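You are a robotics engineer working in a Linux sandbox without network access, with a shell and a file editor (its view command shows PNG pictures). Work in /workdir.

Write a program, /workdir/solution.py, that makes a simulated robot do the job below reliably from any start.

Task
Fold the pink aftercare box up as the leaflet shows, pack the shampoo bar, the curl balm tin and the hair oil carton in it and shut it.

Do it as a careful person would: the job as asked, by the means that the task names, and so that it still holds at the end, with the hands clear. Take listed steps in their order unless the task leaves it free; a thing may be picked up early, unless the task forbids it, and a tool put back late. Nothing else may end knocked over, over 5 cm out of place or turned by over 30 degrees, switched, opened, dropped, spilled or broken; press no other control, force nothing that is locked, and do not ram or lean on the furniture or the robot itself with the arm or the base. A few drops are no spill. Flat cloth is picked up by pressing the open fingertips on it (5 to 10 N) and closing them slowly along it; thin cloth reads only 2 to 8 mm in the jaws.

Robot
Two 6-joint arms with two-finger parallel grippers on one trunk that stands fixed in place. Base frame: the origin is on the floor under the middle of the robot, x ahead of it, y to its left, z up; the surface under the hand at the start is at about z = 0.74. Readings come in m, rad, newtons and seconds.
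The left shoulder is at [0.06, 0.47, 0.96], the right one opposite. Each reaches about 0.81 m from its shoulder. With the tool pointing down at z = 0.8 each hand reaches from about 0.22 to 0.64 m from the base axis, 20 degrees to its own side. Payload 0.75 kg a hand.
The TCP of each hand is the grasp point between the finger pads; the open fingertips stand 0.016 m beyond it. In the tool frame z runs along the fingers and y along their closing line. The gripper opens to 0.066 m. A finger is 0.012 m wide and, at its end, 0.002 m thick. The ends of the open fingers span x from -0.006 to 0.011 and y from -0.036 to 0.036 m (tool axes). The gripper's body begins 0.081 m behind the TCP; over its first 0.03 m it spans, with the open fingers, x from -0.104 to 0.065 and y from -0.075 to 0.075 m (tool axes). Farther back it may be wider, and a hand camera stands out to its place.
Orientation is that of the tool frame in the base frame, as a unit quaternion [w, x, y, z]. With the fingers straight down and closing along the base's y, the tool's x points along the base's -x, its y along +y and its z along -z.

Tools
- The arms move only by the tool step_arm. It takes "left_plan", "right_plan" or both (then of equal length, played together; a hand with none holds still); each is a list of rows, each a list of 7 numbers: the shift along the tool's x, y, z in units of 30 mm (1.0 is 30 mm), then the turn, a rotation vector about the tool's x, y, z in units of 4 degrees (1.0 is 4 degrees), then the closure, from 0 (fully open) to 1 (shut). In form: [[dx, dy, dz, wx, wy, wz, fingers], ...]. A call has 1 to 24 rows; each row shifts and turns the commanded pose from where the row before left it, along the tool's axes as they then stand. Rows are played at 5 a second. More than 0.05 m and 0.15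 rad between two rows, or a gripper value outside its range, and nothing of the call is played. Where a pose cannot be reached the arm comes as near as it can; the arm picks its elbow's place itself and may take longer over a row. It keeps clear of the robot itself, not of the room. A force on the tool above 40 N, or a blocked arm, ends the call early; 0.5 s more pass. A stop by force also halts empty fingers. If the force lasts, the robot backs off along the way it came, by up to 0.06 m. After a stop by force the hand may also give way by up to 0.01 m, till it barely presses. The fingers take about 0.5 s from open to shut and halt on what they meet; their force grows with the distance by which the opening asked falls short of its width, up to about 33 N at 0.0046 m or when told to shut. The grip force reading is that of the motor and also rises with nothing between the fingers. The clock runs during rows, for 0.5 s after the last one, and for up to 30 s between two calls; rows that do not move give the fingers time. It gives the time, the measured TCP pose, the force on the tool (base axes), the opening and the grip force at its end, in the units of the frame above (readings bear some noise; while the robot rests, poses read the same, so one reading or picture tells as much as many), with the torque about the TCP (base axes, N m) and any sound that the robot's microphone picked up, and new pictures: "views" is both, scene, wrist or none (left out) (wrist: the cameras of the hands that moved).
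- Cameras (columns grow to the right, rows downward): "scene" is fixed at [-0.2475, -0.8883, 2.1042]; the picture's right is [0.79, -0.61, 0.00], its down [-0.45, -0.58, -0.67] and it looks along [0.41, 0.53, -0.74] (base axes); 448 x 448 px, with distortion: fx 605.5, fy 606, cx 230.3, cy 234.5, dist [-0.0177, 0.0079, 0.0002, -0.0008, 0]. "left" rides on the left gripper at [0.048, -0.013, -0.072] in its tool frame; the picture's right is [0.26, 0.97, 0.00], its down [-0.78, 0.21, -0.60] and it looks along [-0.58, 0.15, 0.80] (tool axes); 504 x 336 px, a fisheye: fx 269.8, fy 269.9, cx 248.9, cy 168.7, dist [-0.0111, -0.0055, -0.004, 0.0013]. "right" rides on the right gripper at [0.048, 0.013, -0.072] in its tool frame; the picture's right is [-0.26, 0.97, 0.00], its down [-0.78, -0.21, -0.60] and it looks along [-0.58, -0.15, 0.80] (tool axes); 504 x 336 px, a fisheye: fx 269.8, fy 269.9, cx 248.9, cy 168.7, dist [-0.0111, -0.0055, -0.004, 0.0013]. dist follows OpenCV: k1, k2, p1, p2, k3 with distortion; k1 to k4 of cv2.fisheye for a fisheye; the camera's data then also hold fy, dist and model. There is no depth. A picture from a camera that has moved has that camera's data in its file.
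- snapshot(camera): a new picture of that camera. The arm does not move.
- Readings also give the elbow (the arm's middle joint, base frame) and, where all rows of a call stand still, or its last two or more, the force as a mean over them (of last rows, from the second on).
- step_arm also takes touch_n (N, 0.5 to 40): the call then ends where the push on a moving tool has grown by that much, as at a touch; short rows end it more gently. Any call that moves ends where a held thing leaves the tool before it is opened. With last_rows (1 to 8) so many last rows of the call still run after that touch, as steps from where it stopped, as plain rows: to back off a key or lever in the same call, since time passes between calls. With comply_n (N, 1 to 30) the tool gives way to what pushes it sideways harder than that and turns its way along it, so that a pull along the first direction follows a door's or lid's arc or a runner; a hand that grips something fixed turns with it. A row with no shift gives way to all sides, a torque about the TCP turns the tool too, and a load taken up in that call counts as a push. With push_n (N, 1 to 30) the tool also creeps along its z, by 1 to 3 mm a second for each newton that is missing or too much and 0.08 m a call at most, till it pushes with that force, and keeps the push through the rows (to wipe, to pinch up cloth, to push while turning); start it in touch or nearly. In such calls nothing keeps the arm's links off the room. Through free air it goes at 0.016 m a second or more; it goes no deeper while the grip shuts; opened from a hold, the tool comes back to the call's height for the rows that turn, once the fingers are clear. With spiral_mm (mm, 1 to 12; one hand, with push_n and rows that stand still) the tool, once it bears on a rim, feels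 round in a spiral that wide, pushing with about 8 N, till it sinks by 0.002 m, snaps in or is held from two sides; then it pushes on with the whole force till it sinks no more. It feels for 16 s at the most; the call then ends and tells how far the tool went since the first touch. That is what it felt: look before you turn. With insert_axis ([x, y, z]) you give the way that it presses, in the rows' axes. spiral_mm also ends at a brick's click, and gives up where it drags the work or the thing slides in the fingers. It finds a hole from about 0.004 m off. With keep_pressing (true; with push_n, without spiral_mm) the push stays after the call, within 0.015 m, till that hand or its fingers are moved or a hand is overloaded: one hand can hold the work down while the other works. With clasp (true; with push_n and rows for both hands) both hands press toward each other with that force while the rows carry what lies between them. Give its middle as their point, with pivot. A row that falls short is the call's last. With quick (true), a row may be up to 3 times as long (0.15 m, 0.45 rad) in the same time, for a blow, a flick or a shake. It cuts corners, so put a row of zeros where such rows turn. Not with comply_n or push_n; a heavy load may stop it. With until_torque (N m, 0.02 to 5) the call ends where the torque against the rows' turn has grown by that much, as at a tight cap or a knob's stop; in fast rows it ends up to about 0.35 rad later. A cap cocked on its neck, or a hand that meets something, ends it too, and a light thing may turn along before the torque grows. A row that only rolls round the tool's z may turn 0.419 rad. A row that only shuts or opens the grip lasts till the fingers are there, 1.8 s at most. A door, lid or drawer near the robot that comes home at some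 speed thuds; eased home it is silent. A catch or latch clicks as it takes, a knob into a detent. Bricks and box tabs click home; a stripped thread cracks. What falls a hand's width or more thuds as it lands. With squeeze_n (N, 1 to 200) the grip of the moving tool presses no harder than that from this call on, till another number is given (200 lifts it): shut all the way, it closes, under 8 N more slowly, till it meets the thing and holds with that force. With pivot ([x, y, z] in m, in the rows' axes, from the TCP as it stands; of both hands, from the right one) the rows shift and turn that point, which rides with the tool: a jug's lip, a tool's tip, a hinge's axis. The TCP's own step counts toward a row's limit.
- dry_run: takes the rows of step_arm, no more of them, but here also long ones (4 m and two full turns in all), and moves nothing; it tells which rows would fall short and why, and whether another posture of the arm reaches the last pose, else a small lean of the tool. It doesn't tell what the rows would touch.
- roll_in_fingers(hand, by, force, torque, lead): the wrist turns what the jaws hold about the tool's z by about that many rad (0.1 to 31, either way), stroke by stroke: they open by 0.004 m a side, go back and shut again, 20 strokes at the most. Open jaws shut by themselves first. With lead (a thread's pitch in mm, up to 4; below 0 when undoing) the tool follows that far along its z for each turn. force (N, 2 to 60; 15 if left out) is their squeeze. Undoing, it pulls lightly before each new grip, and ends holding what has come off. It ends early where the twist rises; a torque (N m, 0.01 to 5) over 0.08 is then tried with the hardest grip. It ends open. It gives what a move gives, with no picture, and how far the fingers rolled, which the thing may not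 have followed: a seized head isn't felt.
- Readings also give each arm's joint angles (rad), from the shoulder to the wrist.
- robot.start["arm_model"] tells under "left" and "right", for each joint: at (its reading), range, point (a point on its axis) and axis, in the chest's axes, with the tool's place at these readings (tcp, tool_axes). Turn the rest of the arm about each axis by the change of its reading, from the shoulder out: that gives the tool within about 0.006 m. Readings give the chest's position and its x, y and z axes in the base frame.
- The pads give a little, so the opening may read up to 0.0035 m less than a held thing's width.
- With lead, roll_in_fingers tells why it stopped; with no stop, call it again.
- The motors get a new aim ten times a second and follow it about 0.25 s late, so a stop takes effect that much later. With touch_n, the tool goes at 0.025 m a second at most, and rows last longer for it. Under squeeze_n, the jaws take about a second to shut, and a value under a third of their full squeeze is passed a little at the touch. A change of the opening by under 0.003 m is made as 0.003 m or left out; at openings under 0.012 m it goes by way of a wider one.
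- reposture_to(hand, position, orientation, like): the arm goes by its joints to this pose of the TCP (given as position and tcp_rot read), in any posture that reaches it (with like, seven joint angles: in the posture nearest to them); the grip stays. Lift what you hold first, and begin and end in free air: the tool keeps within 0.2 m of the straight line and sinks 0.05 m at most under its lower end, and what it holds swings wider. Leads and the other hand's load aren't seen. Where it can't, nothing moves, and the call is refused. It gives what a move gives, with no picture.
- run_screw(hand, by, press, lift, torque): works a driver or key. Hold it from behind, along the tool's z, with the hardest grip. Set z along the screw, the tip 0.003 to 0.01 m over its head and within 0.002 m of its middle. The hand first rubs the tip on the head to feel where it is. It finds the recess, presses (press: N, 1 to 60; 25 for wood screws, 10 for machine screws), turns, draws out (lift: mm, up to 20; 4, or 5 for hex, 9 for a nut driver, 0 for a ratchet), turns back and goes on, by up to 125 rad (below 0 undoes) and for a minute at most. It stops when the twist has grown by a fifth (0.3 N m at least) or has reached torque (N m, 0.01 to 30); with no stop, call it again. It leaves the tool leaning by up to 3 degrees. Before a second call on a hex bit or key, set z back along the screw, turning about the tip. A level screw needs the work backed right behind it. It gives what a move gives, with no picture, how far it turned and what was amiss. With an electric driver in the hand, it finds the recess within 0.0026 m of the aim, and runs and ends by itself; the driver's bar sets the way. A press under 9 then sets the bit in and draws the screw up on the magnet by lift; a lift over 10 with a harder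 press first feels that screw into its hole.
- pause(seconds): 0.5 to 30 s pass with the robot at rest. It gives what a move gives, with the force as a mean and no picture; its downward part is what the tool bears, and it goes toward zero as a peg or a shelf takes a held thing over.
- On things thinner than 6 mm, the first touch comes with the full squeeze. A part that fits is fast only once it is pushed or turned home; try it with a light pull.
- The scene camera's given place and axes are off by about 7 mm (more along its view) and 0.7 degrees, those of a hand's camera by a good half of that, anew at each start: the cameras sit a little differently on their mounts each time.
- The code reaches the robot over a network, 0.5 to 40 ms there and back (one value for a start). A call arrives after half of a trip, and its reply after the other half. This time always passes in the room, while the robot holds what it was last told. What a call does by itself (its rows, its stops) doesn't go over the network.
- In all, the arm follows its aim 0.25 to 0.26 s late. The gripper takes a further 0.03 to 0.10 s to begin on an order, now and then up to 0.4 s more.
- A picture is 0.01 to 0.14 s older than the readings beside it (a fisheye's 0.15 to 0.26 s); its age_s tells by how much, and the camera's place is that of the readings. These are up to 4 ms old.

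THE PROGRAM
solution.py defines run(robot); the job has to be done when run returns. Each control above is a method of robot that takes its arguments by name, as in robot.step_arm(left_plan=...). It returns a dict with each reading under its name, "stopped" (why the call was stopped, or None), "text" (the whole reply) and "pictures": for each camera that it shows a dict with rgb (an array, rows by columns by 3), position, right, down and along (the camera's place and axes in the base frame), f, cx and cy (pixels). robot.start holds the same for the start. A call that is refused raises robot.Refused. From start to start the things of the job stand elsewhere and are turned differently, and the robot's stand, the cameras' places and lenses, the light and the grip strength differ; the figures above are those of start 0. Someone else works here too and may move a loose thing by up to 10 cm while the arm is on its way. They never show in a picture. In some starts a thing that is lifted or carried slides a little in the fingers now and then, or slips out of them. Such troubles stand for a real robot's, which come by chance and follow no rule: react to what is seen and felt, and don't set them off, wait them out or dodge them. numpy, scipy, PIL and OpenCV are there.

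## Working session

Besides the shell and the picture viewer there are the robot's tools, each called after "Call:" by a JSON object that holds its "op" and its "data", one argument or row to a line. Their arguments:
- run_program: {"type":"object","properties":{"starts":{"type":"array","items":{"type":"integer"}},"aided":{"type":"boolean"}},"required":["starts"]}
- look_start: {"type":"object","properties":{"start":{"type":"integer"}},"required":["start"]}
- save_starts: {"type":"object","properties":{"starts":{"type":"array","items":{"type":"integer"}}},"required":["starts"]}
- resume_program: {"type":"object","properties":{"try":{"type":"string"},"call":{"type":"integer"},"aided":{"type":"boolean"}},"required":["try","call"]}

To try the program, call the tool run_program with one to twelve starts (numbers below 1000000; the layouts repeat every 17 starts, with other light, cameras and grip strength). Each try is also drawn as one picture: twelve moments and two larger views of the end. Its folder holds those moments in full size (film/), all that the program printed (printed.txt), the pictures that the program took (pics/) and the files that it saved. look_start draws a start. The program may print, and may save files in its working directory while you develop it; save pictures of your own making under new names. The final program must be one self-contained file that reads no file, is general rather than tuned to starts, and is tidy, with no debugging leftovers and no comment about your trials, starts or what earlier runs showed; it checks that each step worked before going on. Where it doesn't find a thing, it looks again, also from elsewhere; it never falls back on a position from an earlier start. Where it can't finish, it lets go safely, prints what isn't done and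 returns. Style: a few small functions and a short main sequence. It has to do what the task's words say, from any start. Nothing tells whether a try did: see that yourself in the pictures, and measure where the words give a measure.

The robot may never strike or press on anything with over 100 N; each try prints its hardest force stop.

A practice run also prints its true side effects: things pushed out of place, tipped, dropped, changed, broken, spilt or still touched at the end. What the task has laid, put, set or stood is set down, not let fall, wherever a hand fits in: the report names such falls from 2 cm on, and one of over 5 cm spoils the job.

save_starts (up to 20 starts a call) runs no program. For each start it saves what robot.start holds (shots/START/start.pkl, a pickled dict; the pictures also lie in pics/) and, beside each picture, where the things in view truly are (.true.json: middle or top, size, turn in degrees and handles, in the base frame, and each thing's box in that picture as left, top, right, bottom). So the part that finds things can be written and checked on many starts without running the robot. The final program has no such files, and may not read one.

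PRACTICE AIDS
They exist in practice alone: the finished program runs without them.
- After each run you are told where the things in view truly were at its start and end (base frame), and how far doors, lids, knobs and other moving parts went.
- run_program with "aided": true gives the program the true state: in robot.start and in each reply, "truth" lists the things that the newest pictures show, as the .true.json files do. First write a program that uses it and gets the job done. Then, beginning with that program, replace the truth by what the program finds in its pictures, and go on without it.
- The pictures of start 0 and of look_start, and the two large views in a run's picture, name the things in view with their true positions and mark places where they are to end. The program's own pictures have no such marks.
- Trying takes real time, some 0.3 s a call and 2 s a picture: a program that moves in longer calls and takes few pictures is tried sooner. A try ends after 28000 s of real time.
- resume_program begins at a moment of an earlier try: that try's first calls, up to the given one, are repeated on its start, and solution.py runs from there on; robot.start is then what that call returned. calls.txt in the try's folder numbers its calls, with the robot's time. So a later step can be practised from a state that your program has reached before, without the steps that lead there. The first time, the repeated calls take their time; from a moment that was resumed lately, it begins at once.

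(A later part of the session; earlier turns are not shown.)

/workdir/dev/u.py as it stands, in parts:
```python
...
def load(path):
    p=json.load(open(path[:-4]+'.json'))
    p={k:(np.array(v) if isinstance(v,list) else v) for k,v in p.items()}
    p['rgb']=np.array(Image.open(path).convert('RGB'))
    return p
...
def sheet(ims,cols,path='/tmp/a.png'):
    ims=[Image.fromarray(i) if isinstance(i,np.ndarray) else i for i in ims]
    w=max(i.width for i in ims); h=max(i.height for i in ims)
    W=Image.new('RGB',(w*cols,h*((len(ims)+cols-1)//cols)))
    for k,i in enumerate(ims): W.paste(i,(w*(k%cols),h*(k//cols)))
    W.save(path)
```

View /tmp/a.png

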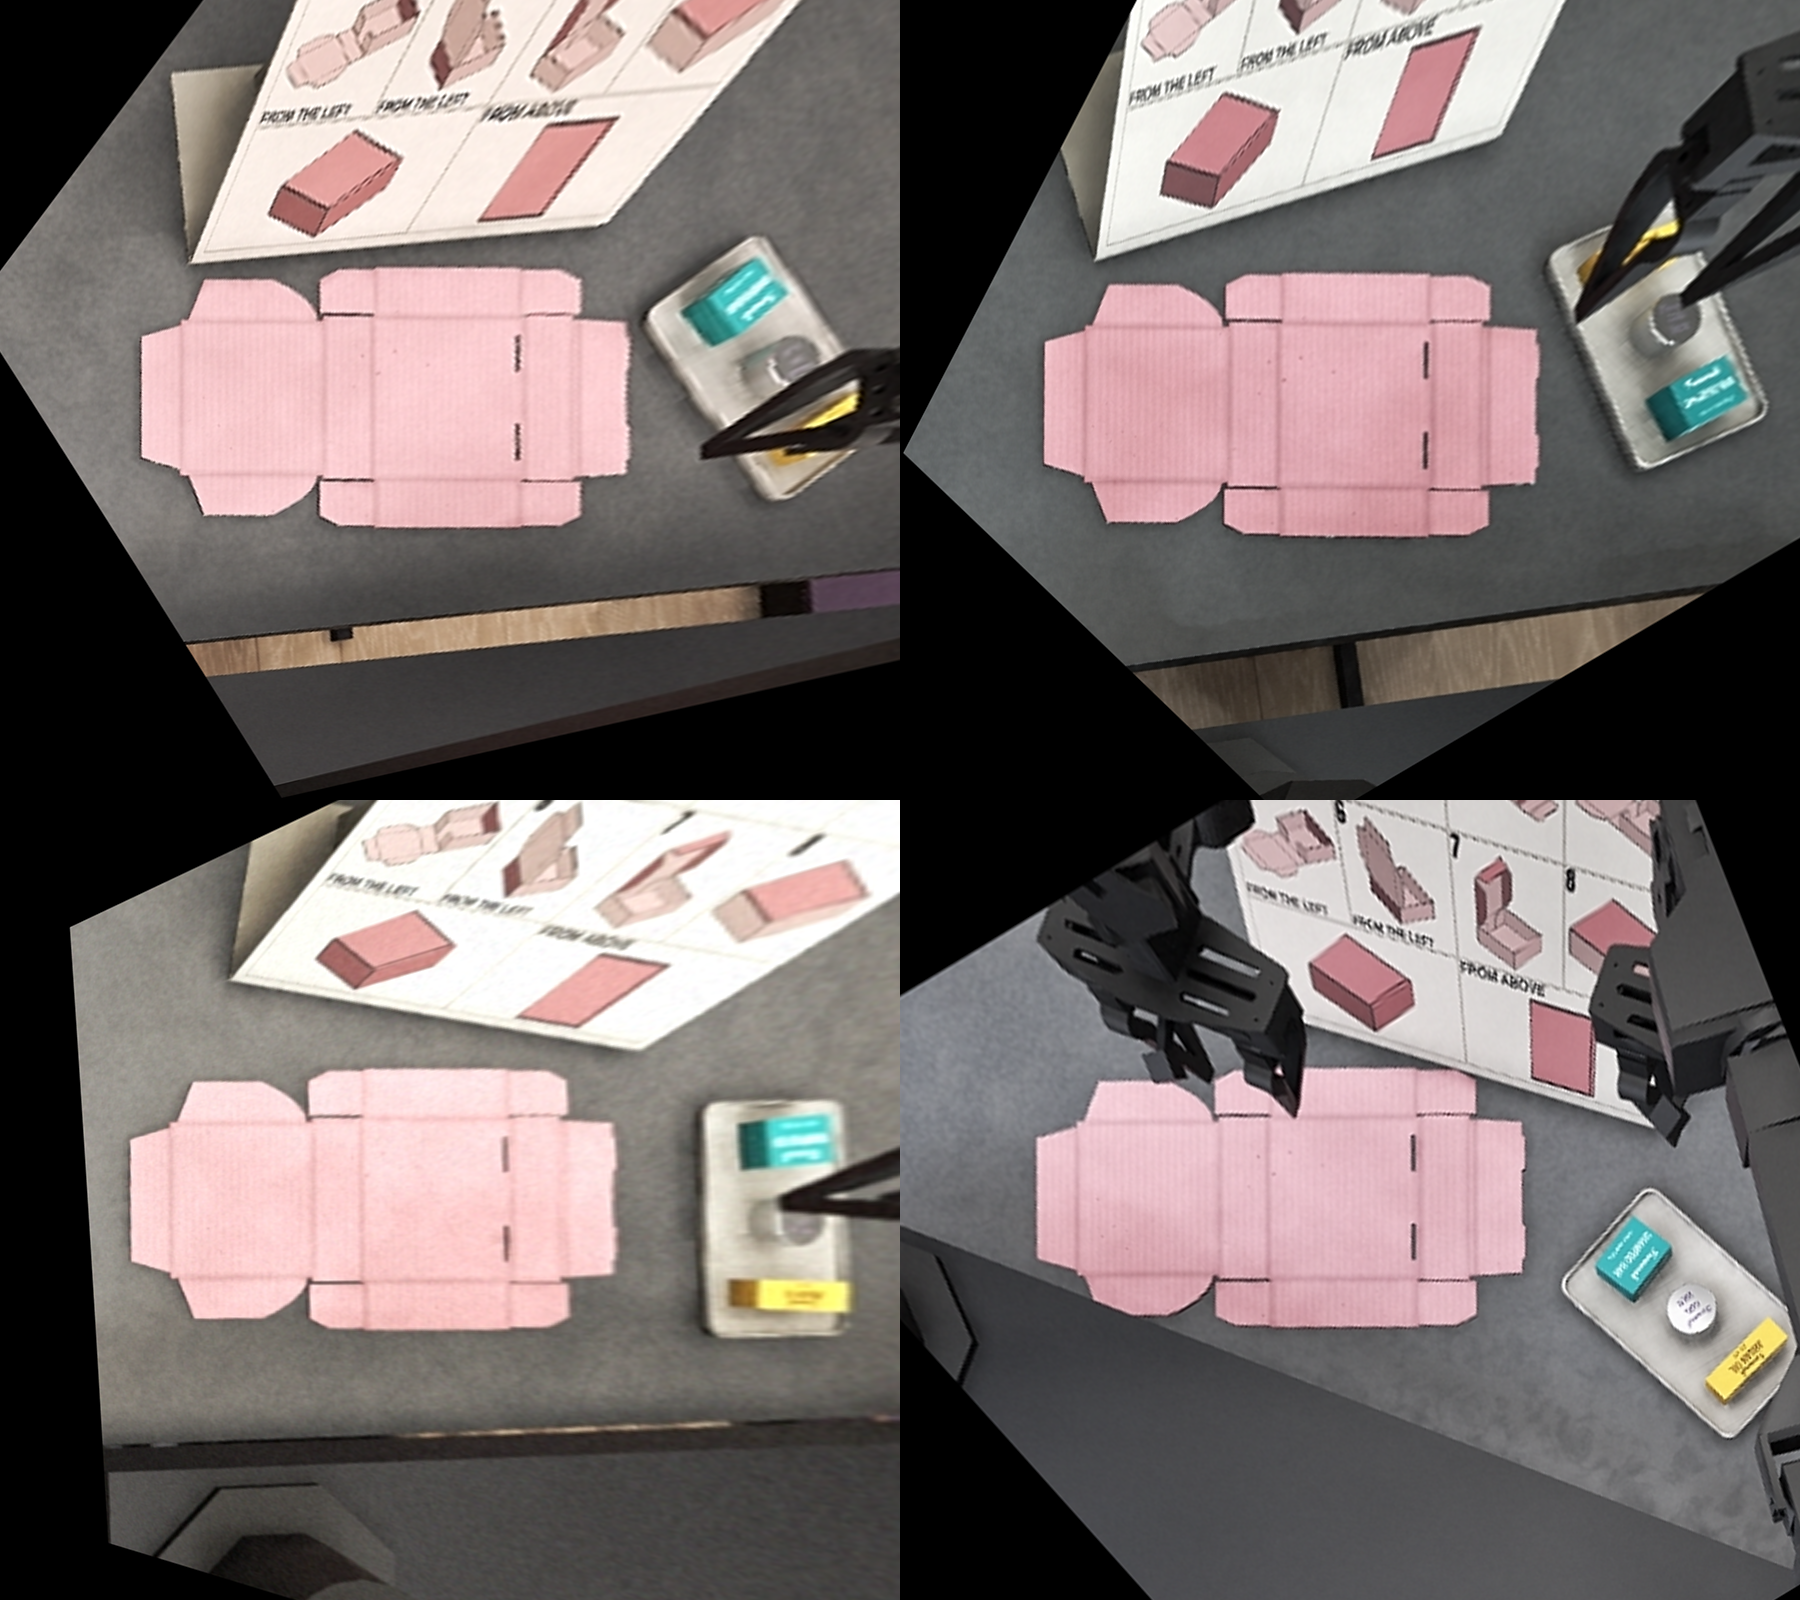

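```bash
cd /workdir/dev; cat > kin.py <<'EOF'
from u import *
ST=pickle.load(open('/workdir/shots/0/start.pkl','rb'))
J=[0,1,3,4,5,6]
def rotv(v): return Rot.from_rotvec(v).as_matrix()
class Kin:
    def __init__(s,h,st=ST):
        m=st['arm_model'][h]; s.at=np.array(m['at'])[J]; s.rng=np.array(m['range'])[J]
        s.pt=np.array(m['point'])[J]+[0,0,.96]; s.ax=np.array(m['axis'])[J]; s.ax/=np.linalg.norm(s.ax,axis=1)[:,None]
        s.tcp=np.array(m['tcp'])+[0,0,.96]; U,_,V=np.linalg.svd(np.array(m['tool_axes']).T); s.R=U@V
    def fk(s,q,full=False):
        R=np.eye(3); t=np.zeros(3); P=[];A=[]
        for i in range(6):
            P.append(R@s.pt[i]+t); A.append(R@s.ax[i])
            Q=rotv(s.ax[i]*(q[i]-s.at[i])); t=R@(s.pt[i]-Q@s.pt[i])+t; R=R@Q
        p=R@s.tcp+t
        return (p,R@s.R,np.array(P),np.array(A)) if full else (p,R@s.R)
    def ik(s,p,R,q=None):
        q=s.at.copy() if q is None else q.copy()
        for _ in range(80):
            p0,R0,P,A=s.fk(q,True); e=np.r_[p-p0,.2*Rot.from_matrix(R@R0.T).as_rotvec()]
            if np.abs(e).max()<1e-5: break
            Jm=np.r_[np.cross(A,p0-P).T,.2*A.T]
            d=Jm.T@np.linalg.solve(Jm@Jm.T+1e-4*np.eye(6),e); d*=min(1,.3/np.abs(d).max())
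            q=np.clip(q+d,s.rng[:,0],s.rng[:,1])
        return q,np.linalg.norm(e)
DOWN=np.diag([-1.,1,-1])
if __name__=='__main__':
    k=Kin('left'); print(k.fk(k.at),k.rng)
    print(np.linalg.norm(np.diff(np.r_[k.pt,[k.tcp]],axis=0),axis=1))
    print(k.ik(np.array([.42,0,.88]),ry(20)@DOWN))
    k=Kin('right')
    for tilt in (0,15,30,45,60):
        for z in (.76,.80,.86):
            best=0
            for d in np.arange(.4,.85,.01):
                q,e=k.ik(np.array([.06+d*.6,-.47+d*.8,z]),rz(53.13)@ry(-tilt)@DOWN)
                if e<1e-3: best=d;qq=q
            print(tilt,z,round(best,2),qq)
EOF
python3 kin.py
cat > base0.py <<'EOF'
import pickle
import numpy as np
from scipy.spatial.transform import Rotation as Rot
np.set_printoptions(precision=4, suppress=True, linewidth=200)
DOWN = np.diag([-1.0, 1, -1])
rx = lambda a: Rot.from_euler('x', a, degrees=True).as_matrix()
ry = lambda a: Rot.from_euler('y', a, degrees=True).as_matrix()
rz = lambda a: Rot.from_euler('z', a, degrees=True).as_matrix()
def pose(r, h):
    q = r[h + "_tcp_rot"]
    return np.array(r[h + "_position"]), Rot.from_quat([q[1], q[2], q[3], q[0]]).as_matrix()
def rows(p0, R0, p1, R1, g):
    rv = Rot.from_matrix(R0.T @ R1).as_rotvec()
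    n = max(1, int(np.ceil(max(np.linalg.norm(p1 - p0) / 0.03, np.linalg.norm(rv) / 0.12))))
    out = []; R = R0
    for i in range(n):
        out.append([*(R.T @ (p1 - p0) / n / 0.03), *(np.degrees(rv / n) / 4), g])
        R = R @ Rot.from_rotvec(rv / n).as_matrix()
    return [[float(x) for x in r] for r in out]
EOF
cat base0.py - > ../solution.py <<'EOF'
def run(robot):
    r = robot.start
    log=[]
    cmd = {h: pose(r, h) for h in ("left", "right")}
    def go(h, p, R, g=0, views="wrist"):
        p = np.array(p, float)
        rr = rows(*cmd[h], p, R, g) + [[0,0,0,0,0,0,g]]*2
        while len(rr)>24:
            robot.step_arm(**{h + "_plan": rr[:20]}); rr=rr[20:]
        r = robot.step_arm(**{h + "_plan": rr}, views=views)
        cmd[h] = (p, R)
        pm, Rm = pose(r, h)
        log.append((h,p,R,g,r))
        print(h, p, 'err', pm - p, np.degrees(Rot.from_matrix(Rm @ R.T).as_rotvec()).round(1), r['stopped'], r[h+'_ft_force'], r['time_s'])
        return r
    go('right',[.3,-.35,1.0],DOWN,views='none')
    for g in (0,.25,.5,.75,1): go('left',[.30,.15,.90],DOWN,g)
    for p,R in [([.30,.10,.95],DOWN),([.30,.25,.88],DOWN),([.33,.22,.82],DOWN),([.33,.10,.82],DOWN),([.33,.0,.82],DOWN),
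        ([.36,.10,.85],rz(-45)@DOWN),([.36,.15,.85],rz(-90)@DOWN),([.36,.05,.85],rz(-90)@ry(-20)@DOWN),([.36,.05,.85],rx(-30)@DOWN),([.36,.10,.82],rx(-45)@DOWN),
        ([.42,.10,.85],rz(-180)@DOWN),([.33,.10,.82],rz(-90)@DOWN),([.33,.10,.82],DOWN),([.33,.10,.85],rz(45)@DOWN)]:
        go('left',p,R)
    go('left',[.3,.35,1.0],DOWN,views='none')
    for g in (0,.5,1): go('right',[.30,-.05,.90],DOWN,g)
    for p,R in [([.30,-.05,.82],DOWN),([.36,-.05,.85],rz(45)@DOWN),([.36,-.05,.85],rz(90)@DOWN),([.36,.0,.85],rz(90)@ry(-20)@DOWN),([.36,.05,.85],rx(30)@DOWN),([.36,.10,.82],rx(45)@DOWN),([.36,.10,.85],rz(60)@ry(-30)@DOWN),([.30,-.05,.82],DOWN)]:
        go('right',p,R)
    pickle.dump(log,open('log.pkl','wb'))
EOF
```

```text
(array([0.2841, 0.049 , 1.0531]), array([[-0.9999,  0.0026, -0.0098],
       [ 0.0025,  0.9999,  0.0142],
       [ 0.0098,  0.0141, -0.9999]])) [[-3.0543  3.0543]
 [-1.8151  1.2217]
 [ 0.0349  3.1067]
 [-3.0543  3.0543]
 [-1.8326  2.1991]
 [-3.0543  3.0543]]
[0.0481 0.3059 0.2    0.1    0.1047 0.095 ]
(array([0.8306, 1.2217, 0.0349, 0.2729, 2.0107, 0.9226]), np.float64(0.03869161229489164))
0 0.76 0.59 [ 0.9272  1.1488  0.6531  0.0001  1.3403 -0.0009]
0 0.8 0.6 [ 0.9272  1.1889  0.4376  0.0001  1.5158 -0.0009]
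0 0.86 0.59 [ 0.9272  1.0528  0.5079  0.0001  1.5816 -0.0009]
15 0.76 0.64 [ 0.9272  1.1485  0.677   0.0001  1.0549 -0.0009]
15 0.8 0.65 [ 0.9272  1.1738  0.4905  0.0001  1.2161 -0.0009]
15 0.86 0.65 [ 0.9272  1.191   0.2557  0.0001  1.4338 -0.0009]
30 0.76 0.69 [ 0.9272  1.1992  0.6427  0.0001  0.7768 -0.0009]
30 0.8 0.7 [ 0.9272  1.2193  0.466   0.0001  0.9334 -0.0009]
30 0.86 0.7 [ 0.9272  1.1906  0.3232  0.0001  1.1048 -0.0009]
45 0.76 0.72 [ 0.9272  1.1956  0.762   0.0001  0.3993 -0.001 ]
45 0.8 0.73 [ 0.9272  1.173   0.6676  0.0001  0.5163 -0.0009]
45 0.86 0.74 [ 0.9272  1.1708  0.4687  0.0001  0.7174 -0.0009]
60 0.76 0.73 [ 0.9272  1.1911  0.9262 -0.0119 -0.0222  0.011 ]
60 0.8 0.75 [ 0.9272  1.1889  0.7809  0.0001  0.1253 -0.0009]
60 0.86 0.77 [ 0.9272  1.2056  0.5378  0.0001  0.3517 -0.001 ]
```

Call:
{"op": "run_program", "data": {
  "starts": [7,1]
}}

```text
start 7: the program ran to its end; ended at 73 s after 33 calls; force stops 0; side effects: none; picture: runs/003_start7/film.png
truly, at the start (base frame, m): pink aftercare box middle [0.379, 0.065, 0.741], turned 5.0 degrees; shampoo bar middle [0.49, -0.268, 0.754], turned 107.0 degrees; pink aftercare box inside top [0.379, 0.067, 0.743], turned 5.0 degrees; curl balm tin middle [0.414, -0.286, 0.754], turned 95.0 degrees; hair oil carton middle [0.343, -0.302, 0.754], turned 100.0 degrees; pink aftercare box left side middle [0.273, 0.056, 0.741], turned to -0.0 degrees (shut 90.0, open 0.0); pink aftercare box back wall middle [0.37, 0.166, 0.741], turned to -0.0 degrees (shut 90.0, open 0.0); pink aftercare box left back ear middle [0.265, 0.156, 0.741], turned to 0.0 degrees (shut 90.0, open 0.0); pink aftercare box front wall middle [0.388, -0.036, 0.741], turned to -0.0 degrees (shut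 90.0, open 0.0); pink aftercare box right side middle [0.485, 0.075, 0.741], turned to -0.0 degrees (shut 90.0, open 0.0); pink aftercare box left front ear middle [0.283, -0.046, 0.741], turned to -0.0 degrees (shut 90.0, open 0.0); pink aftercare box wall top middle [0.391, -0.064, 0.741], turned to -0.0 degrees (shut 90.0, open 0.0); pink aftercare box right back ear middle [0.476, 0.175, 0.741], turned to 0.0 degrees (shut 90.0, open 0.0); goods tray middle [0.417, -0.285, 0.745], turned 103.0 degrees; pink aftercare box inner wall middle [0.393, -0.091, 0.741], turned to 0.0 degrees (shut 90.0, open 0.0); pink aftercare box right front ear middle [0.494, -0.028, 0.741], turned to -0.0 degrees (shut 90.0, open 0.0)
truly, at the end (base frame, m): pink aftercare box middle [0.379, 0.065, 0.741], turned 5.0 degrees; shampoo bar middle [0.49, -0.268, 0.754], turned 107.0 degrees; pink aftercare box inside top [0.379, 0.067, 0.743], turned 5.0 degrees; curl balm tin middle [0.414, -0.286, 0.754], turned 95.0 degrees; hair oil carton middle [0.343, -0.302, 0.754], turned 100.0 degrees; pink aftercare box left front ear middle [0.283, -0.046, 0.741], turned to -0.0 degrees (shut 90.0, open 0.0); pink aftercare box front wall middle [0.388, -0.036, 0.741], turned to -0.0 degrees (shut 90.0, open 0.0); pink aftercare box wall top middle [0.391, -0.064, 0.741], turned to -0.0 degrees (shut 90.0, open 0.0); pink aftercare box inner wall middle [0.393, -0.091, 0.741], turned to 0.0 degrees (shut 90.0, open 0.0); pink aftercare box left side middle [0.273, 0.056, 0.741], turned to -0.0 degrees (shut 90.0, open 0.0); pink aftercare box right front ear middle [0.494, -0.028, 0.741], turned to -0.0 degrees (shut 90.0, open 0.0); pink aftercare box left back ear middle [0.265, 0.156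, 0.741], turned to 0.0 degrees (shut 90.0, open 0.0); pink aftercare box right side middle [0.485, 0.075, 0.741], turned to -0.0 degrees (shut 90.0, open 0.0); pink aftercare box back wall middle [0.37, 0.166, 0.741], turned to -0.0 degrees (shut 90.0, open 0.0); pink aftercare box lid flap middle [0.354, 0.353, 0.741], turned to 0.0 degrees (shut 90.0, open 0.0); goods tray middle [0.417, -0.285, 0.745], turned 103.0 degrees
truly, parts that move: pink aftercare box left side turns from 90 (shut) to 0 (open) degrees: -0 at the start, -0 to -0 on the way, -0 at the end; pink aftercare box back wall turns from 90 (shut) to 0 (open) degrees: -0 at the start, -0 to -0 on the way, -0 at the end; pink aftercare box left back ear turns from 90 (shut) to 0 (open) degrees: 0 at the start, 0 to 0 on the way, 0 at the end; pink aftercare box front wall turns from 90 (shut) to 0 (open) degrees: -0 at the start, -0 to -0 on the way, -0 at the end; pink aftercare box right side turns from 90 (shut) to 0 (open) degrees: -0 at the start, -0 to -0 on the way, -0 at the end; pink aftercare box left front ear turns from 90 (shut) to 0 (open) degrees: -0 at the start, -0 to -0 on the way, -0 at the end; pink aftercare box wall top turns from 90 (shut) to 0 (open) degrees: -0 at the start, -0 to -0 on the way, -0 at the end; pink aftercare box right back ear turns from 90 (shut) to 0 (open) degrees: 0 at the start, 0 to 0 on the way, 0 at the end
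1  0.0032  0.0017] [-0.2 -0.3  0.3] None [-2.6, 5.3, -0.6] 10.4
left [0.3  0.25 0.88] err [-0.0008 -0.0039 -0.0041] [ 0.   0.3 -0.2] None [4.6, -3.6, -0.5] 12.5
left [0.33 0.22 0.82] err [0.0002 0.0001 0.0023] [-0.2  0.2 -0.2] None [-3.1, 3.1, 1.2] 14.0
left [0.33 0.1  0.82] err [0.0015 0.0009 0.0019] [-0.5  0.  -0.1] None [-3.6, 4.8, 0.1] 15.7
left [0.33 0.   0.82] err [ 0.0007 -0.0003  0.0038] [-0.3  0.  -0.2] None [-4.3, 7.4, -0.3] 17.4
left [0.36 0.1  0.85] err [-0.0011 -0.0015 -0.0065] [0.9 0.7 0.3] None [5.0, -5.1, -1.1] 19.7
left [0.36 0.15 0.85] err [-0.0005 -0.0004 -0.0061] [ 0.4  0.7 -0. ] None [4.4, -5.1, -2.7] 22.0
left [0.36 0.05 0.85] err [-0.0008  0.0016  0.0016] [ 0.3 -0.1  0.1] None [-3.2, 4.2, -0.4] 23.8
left [0.36 0.05 0.85] err [-0.0018 -0.0011 -0.0077] [ 0.6  0.8 -0.6] None [5.1, -4.7, -2.8] 27.5
left [0.36 0.1  0.82] err [ 0.0007 -0.0039  0.0013] [-0.  -0.1 -0.3] None [2.3, -2.2, -1.0] 29.0
left [0.42 0.1  0.85] err [ 0.0008  0.0015 -0.0079] [0.7 1.1 0.3] None [6.6, -6.7, -1.3] 35.8
left [0.33 0.1  0.82] err [-0.0002  0.0006 -0.0053] [ 0.7  0.7 -0.1] None [4.3, -5.3, -1.6] 39.5
left [0.33 0.1  0.82] err [ 0.0002  0.0008 -0.0045] [ 0.3  0.5 -0.1] None [2.5, -3.9, -1.4] 43.2
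left [0.33 0.1  0.85] err [-0.0018  0.0034 -0.008 ] [ 0.9  0.8 -0.1] None [0.0, -0.4, -3.8] 45.5
left [0.3  0.35 1.  ] err [-0.0006 -0.0026  0.0015] [-0.8 -0.3  0.1] None [3.7, -2.7, 0.7] 48.4
right [ 0.3  -0.05  0.9 ] err [ 0.0011 -0.0022 -0.0048] [-0.6 -0.5  0. ] None [-2.9, -6.6, -0.6] 51.5
right [ 0.3  -0.05  0.9 ] err [ 0.0012 -0.0021 -0.0048] [-0.6 -0.5  0. ] None [-2.5, -4.1, -0.2] 52.8
right [ 0.3  -0.05  0.9 ] err [ 0.0012 -0.0019 -0.0048] [-0.6 -0.5  0. ] None [-2.2, -2.9, 0.4] 54.1
right [ 0.3  -0.05  0.82] err [0.0034 0.0021 0.0011] [-0.1 -0.8  0.3] None [0.6, 1.7, 2.6] 55.6
right [ 0.36 -0.05  0.85] err [ 0.0012 -0.002  -0.0018] [-0.5 -0.6 -0.1] None [-4.5, -7.1, 0.7] 57.9
right [ 0.36 -0.05  0.85] err [ 0.0017 -0.0014 -0.0019] [-0.6 -0.5 -0.3] None [1.3, 0.8, 1.1] 60.2
right [0.36 0.   0.85] err [ 0.0011 -0.0028 -0.016 ] [-1.8  0.3  0.3] None [6.3, 7.3, -2.2] 61.8
right [0.36 0.05 0.85] err [ 0.0036 -0.0041 -0.003 ] [-0.8 -0.5 -0. ] None [-2.6, -4.6, 1.0] 65.5
right [0.36 0.1  0.82] err [ 0.0021 -0.0043 -0.0043] [-1.1 -0.1  0.1] None [-3.6, -5.6, 3.0] 67.0
right [0.36 0.1  0.85] err [ 0.0029 -0.0042 -0.014 ] [-1.5  0.3 -0.2] None [-1.9, -4.0, -1.0] 70.1
right [ 0.3  -0.05  0.82] err [ 0.0005 -0.0024 -0.0114] [-1.6 -0.2  0.2] None [3.5, 7.7, -2.9] 73.0

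start 1: the program ran to its end; ended at 75 s after 33 calls; force stops 0; side effects: none; picture: runs/003_start1/film.png
truly, at the start (base frame, m): pink aftercare box middle [0.371, 0.029, 0.741], turned 13.0 degrees; shampoo bar middle [0.289, -0.333, 0.754], turned -64.0 degrees; pink aftercare box inside top [0.37, 0.031, 0.743], turned 13.0 degrees; curl balm tin middle [0.361, -0.303, 0.754], turned -76.0 degrees; hair oil carton middle [0.429, -0.275, 0.754], turned -71.0 degrees; pink aftercare box left side middle [0.267, 0.005, 0.741], turned to -0.0 degrees (shut 90.0, open 0.0); pink aftercare box left front ear middle [0.291, -0.094, 0.741], turned to -0.0 degrees (shut 90.0, open 0.0); pink aftercare box left back ear middle [0.244, 0.103, 0.741], turned to 0.0 degrees (shut 90.0, open 0.0); pink aftercare box front wall middle [0.394, -0.069, 0.741], turned to -0.0 degrees (shut 90.0, open 0.0); pink aftercare box wall top middle [0.4, -0.096, 0.741], turned to -0.0 degrees (shut 90.0, open 0.0); pink aftercare box back wall middle [0.348, 0.128, 0.741], turned to -0.0 degrees (shut 90.0, open 0.0); pink aftercare box inner wall middle [0.406, -0.123, 0.741], turned to 0.0 degrees (shut 90.0, open 0.0); pink aftercare box right side middle [0.474, 0.054, 0.741], turned to -0.0 degrees (shut 90.0, open 0.0); pink aftercare box right front ear middle [0.497, -0.046, 0.741], turned to -0.0 degrees (shut 90.0, open 0.0); pink aftercare box left lid wing middle [0.232, 0.203, 0.741], turned to 0.0 degrees (shut 90.0, open 0.0); pink aftercare box right back ear middle [0.451, 0.152, 0.741], turned to 0.0 degrees (shut 90.0, open 0.0)
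truly, at the end (base frame, m): pink aftercare box middle [0.371, 0.029, 0.741], turned 13.0 degrees; shampoo bar middle [0.289, -0.333, 0.754], turned -64.0 degrees; pink aftercare box inside top [0.37, 0.031, 0.743], turned 13.0 degrees; curl balm tin middle [0.361, -0.303, 0.754], turned -76.0 degrees; hair oil carton middle [0.429, -0.275, 0.754], turned -71.0 degrees; pink aftercare box left front ear middle [0.291, -0.094, 0.741], turned to -0.0 degrees (shut 90.0, open 0.0); pink aftercare box left side middle [0.267, 0.005, 0.741], turned to -0.0 degrees (shut 90.0, open 0.0); pink aftercare box front wall middle [0.394, -0.069, 0.741], turned to -0.0 degrees (shut 90.0, open 0.0); pink aftercare box wall top middle [0.4, -0.096, 0.741], turned to -0.0 degrees (shut 90.0, open 0.0); pink aftercare box inner wall middle [0.406, -0.123, 0.741], turned to 0.0 degrees (shut 90.0, open 0.0); pink aftercare box left back ear middle [0.244, 0.103, 0.741], turned to 0.0 degrees (shut 90.0, open 0.0); pink aftercare box back wall middle [0.348, 0.128, 0.741], turned to -0.0 degrees (shut 90.0, open 0.0); pink aftercare box right front ear middle [0.497, -0.046, 0.741], turned to -0.0 degrees (shut 90.0, open 0.0); pink aftercare box right side middle [0.474, 0.054, 0.741], turned to -0.0 degrees (shut 90.0, open 0.0); pink aftercare box lid flap middle [0.305, 0.311, 0.741], turned to 0.0 degrees (shut 90.0, open 0.0); pink aftercare box right back ear middle [0.451, 0.152, 0.741], turned to 0.0 degrees (shut 90.0, open 0.0)
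truly, parts that move: pink aftercare box left side turns from 90 (shut) to 0 (open) degrees: -0 at the start, -0 to -0 on the way, -0 at the end; pink aftercare box left front ear turns from 90 (shut) to 0 (open) degrees: -0 at the start, -0 to -0 on the way, -0 at the end; pink aftercare box left back ear turns from 90 (shut) to 0 (open) degrees: 0 at the start, 0 to 0 on the way, 0 at the end; pink aftercare box front wall turns from 90 (shut) to 0 (open) degrees: -0 at the start, -0 to -0 on the way, -0 at the end; pink aftercare box wall top turns from 90 (shut) to 0 (open) degrees: -0 at the start, -0 to -0 on the way, -0 at the end; pink aftercare box back wall turns from 90 (shut) to 0 (open) degrees: -0 at the start, -0 to -0 on the way, -0 at the end; pink aftercare box inner wall turns from 90 (shut) to 0 (open) degrees: 0 at the start, 0 to 0 on the way, 0 at the end; pink aftercare box right side turns from 90 (shut) to 0 (open) degrees: -0 at the start, -0 to -0 on the way, -0 at the end
0.001   0.0022  0.0031] [-0.2  0.   0.1] None [-2.0, 5.8, -0.5] 10.6
left [0.3  0.25 0.88] err [-0.0006 -0.0017 -0.0017] [-0.1  0.6  0.2] None [3.5, -3.1, -1.3] 12.7
left [0.33 0.22 0.82] err [-0.0018  0.0011  0.0022] [-0.3  0.3  0.1] None [-2.7, 2.9, 1.8] 14.3
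left [0.33 0.1  0.82] err [-0.0009  0.0004  0.0024] [-0.3  0.2  0.2] None [-2.9, 4.6, 1.0] 16.0
left [0.33 0.   0.82] err [-0.0006  0.0001  0.0031] [-0.2  0.2  0.1] None [-3.7, 7.1, 1.2] 17.8
left [0.36 0.1  0.85] err [-0.002  -0.0008 -0.0065] [0.6 0.8 0.3] None [4.8, -5.2, -2.3] 20.1
left [0.36 0.15 0.85] err [-0.0019 -0.0005 -0.0058] [0.4 0.7 0.1] None [5.4, -5.3, -1.5] 22.5
left [0.36 0.05 0.85] err [-0.0016  0.0031  0.0029] [-0.   0.3 -0.1] None [-3.1, 3.6, 0.8] 24.2
left [0.36 0.05 0.85] err [-0.0018 -0.0007 -0.0067] [ 0.5  0.7 -0.1] None [4.0, -4.9, -2.7] 28.2
left [0.36 0.1  0.82] err [-0.0007 -0.0012 -0.0001] [-0.2  0.5 -0.1] None [2.4, -2.5, -1.0] 29.7
left [0.42 0.1  0.85] err [-0.0004  0.0001 -0.009 ] [0.3 1.1 0.5] None [5.3, -6.5, -1.2] 36.7
left [0.33 0.1  0.82] err [-0.0002  0.001  -0.0048] [0.3 0.8 0.3] None [3.6, -4.8, -1.9] 40.4
left [0.33 0.1  0.82] err [-0.0012  0.0012 -0.0047] [0.5 0.6 0.1] None [3.3, -4.4, -2.8] 44.2
left [0.33 0.1  0.85] err [-0.0023  0.0037 -0.0078] [0.9 0.9 0.2] None [1.5, -1.8, -3.2] 46.5
left [0.3  0.35 1.  ] err [ 0.0006 -0.0002 -0.0003] [-1.   0.3  0.1] None [3.9, -2.3, -0.3] 49.5
right [ 0.3  -0.05  0.9 ] err [ 0.0004 -0.0011 -0.0018] [-0.3 -0.1  0.1] None [-3.4, -4.5, -0.1] 52.7
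right [ 0.3  -0.05  0.9 ] err [ 0.0004 -0.0011 -0.0019] [-0.3 -0.1  0.1] None [-0.8, -0.8, 0.8] 54.0
right [ 0.3  -0.05  0.9 ] err [ 0.0005 -0.0011 -0.0019] [-0.3 -0.1  0. ] None [-1.8, -2.2, -0.1] 55.4
right [ 0.3  -0.05  0.82] err [0.0015 0.0013 0.0017] [-0.1 -0.3  0. ] None [0.1, 0.2, 2.1] 56.9
right [ 0.36 -0.05  0.85] err [-0.0011 -0.0009 -0.0007] [-0.3 -0.1  0. ] None [-4.3, -5.3, 0.1] 59.3
right [ 0.36 -0.05  0.85] err [-0.0008 -0.0006 -0.0008] [-0.2 -0.1 -0.1] None [-0.1, -2.1, 0.9] 61.6
right [0.36 0.   0.85] err [-0.0026 -0.0016 -0.0154] [-1.6  0.8  0.1] None [4.6, 7.2, -2.5] 63.2
right [0.36 0.05 0.85] err [ 0.0011 -0.0034 -0.0024] [-0.7 -0.   0.1] None [-4.8, -6.1, 0.9] 66.9
right [0.36 0.1  0.82] err [ 0.0005 -0.0036 -0.0035] [-1.   0.3 -0.1] None [-3.8, -5.3, 3.1] 68.5
right [0.36 0.1  0.85] err [-0.0003 -0.0051 -0.0195] [-1.9  0.4 -0.2] None [-0.6, -0.5, -1.5] 71.6
right [ 0.3  -0.05  0.82] err [-0.0006 -0.0014 -0.0117] [-1.4  0.2  0.6] None [3.8, 5.8, -2.5] 74.6
```

```bash
cd /workdir/dev; ls ../runs/003_start7; python3 -c "
from u import *
L=pickle.load(open('../runs/003_start7/log.pkl','rb'))
ims=[np.rot90(r['pictures'][h]['rgb'],2) for h,p,R,g,r in L if r.get('pictures')]
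print(len(ims))
sheet([ims[i] for i in (0,2,4,6,7,8,9,10,11,12,14,15,19,21,24,27)],4)
"
```

```text
calls.txt
film
film.png
log.pkl
pics
printed.txt
solution.py
30
```

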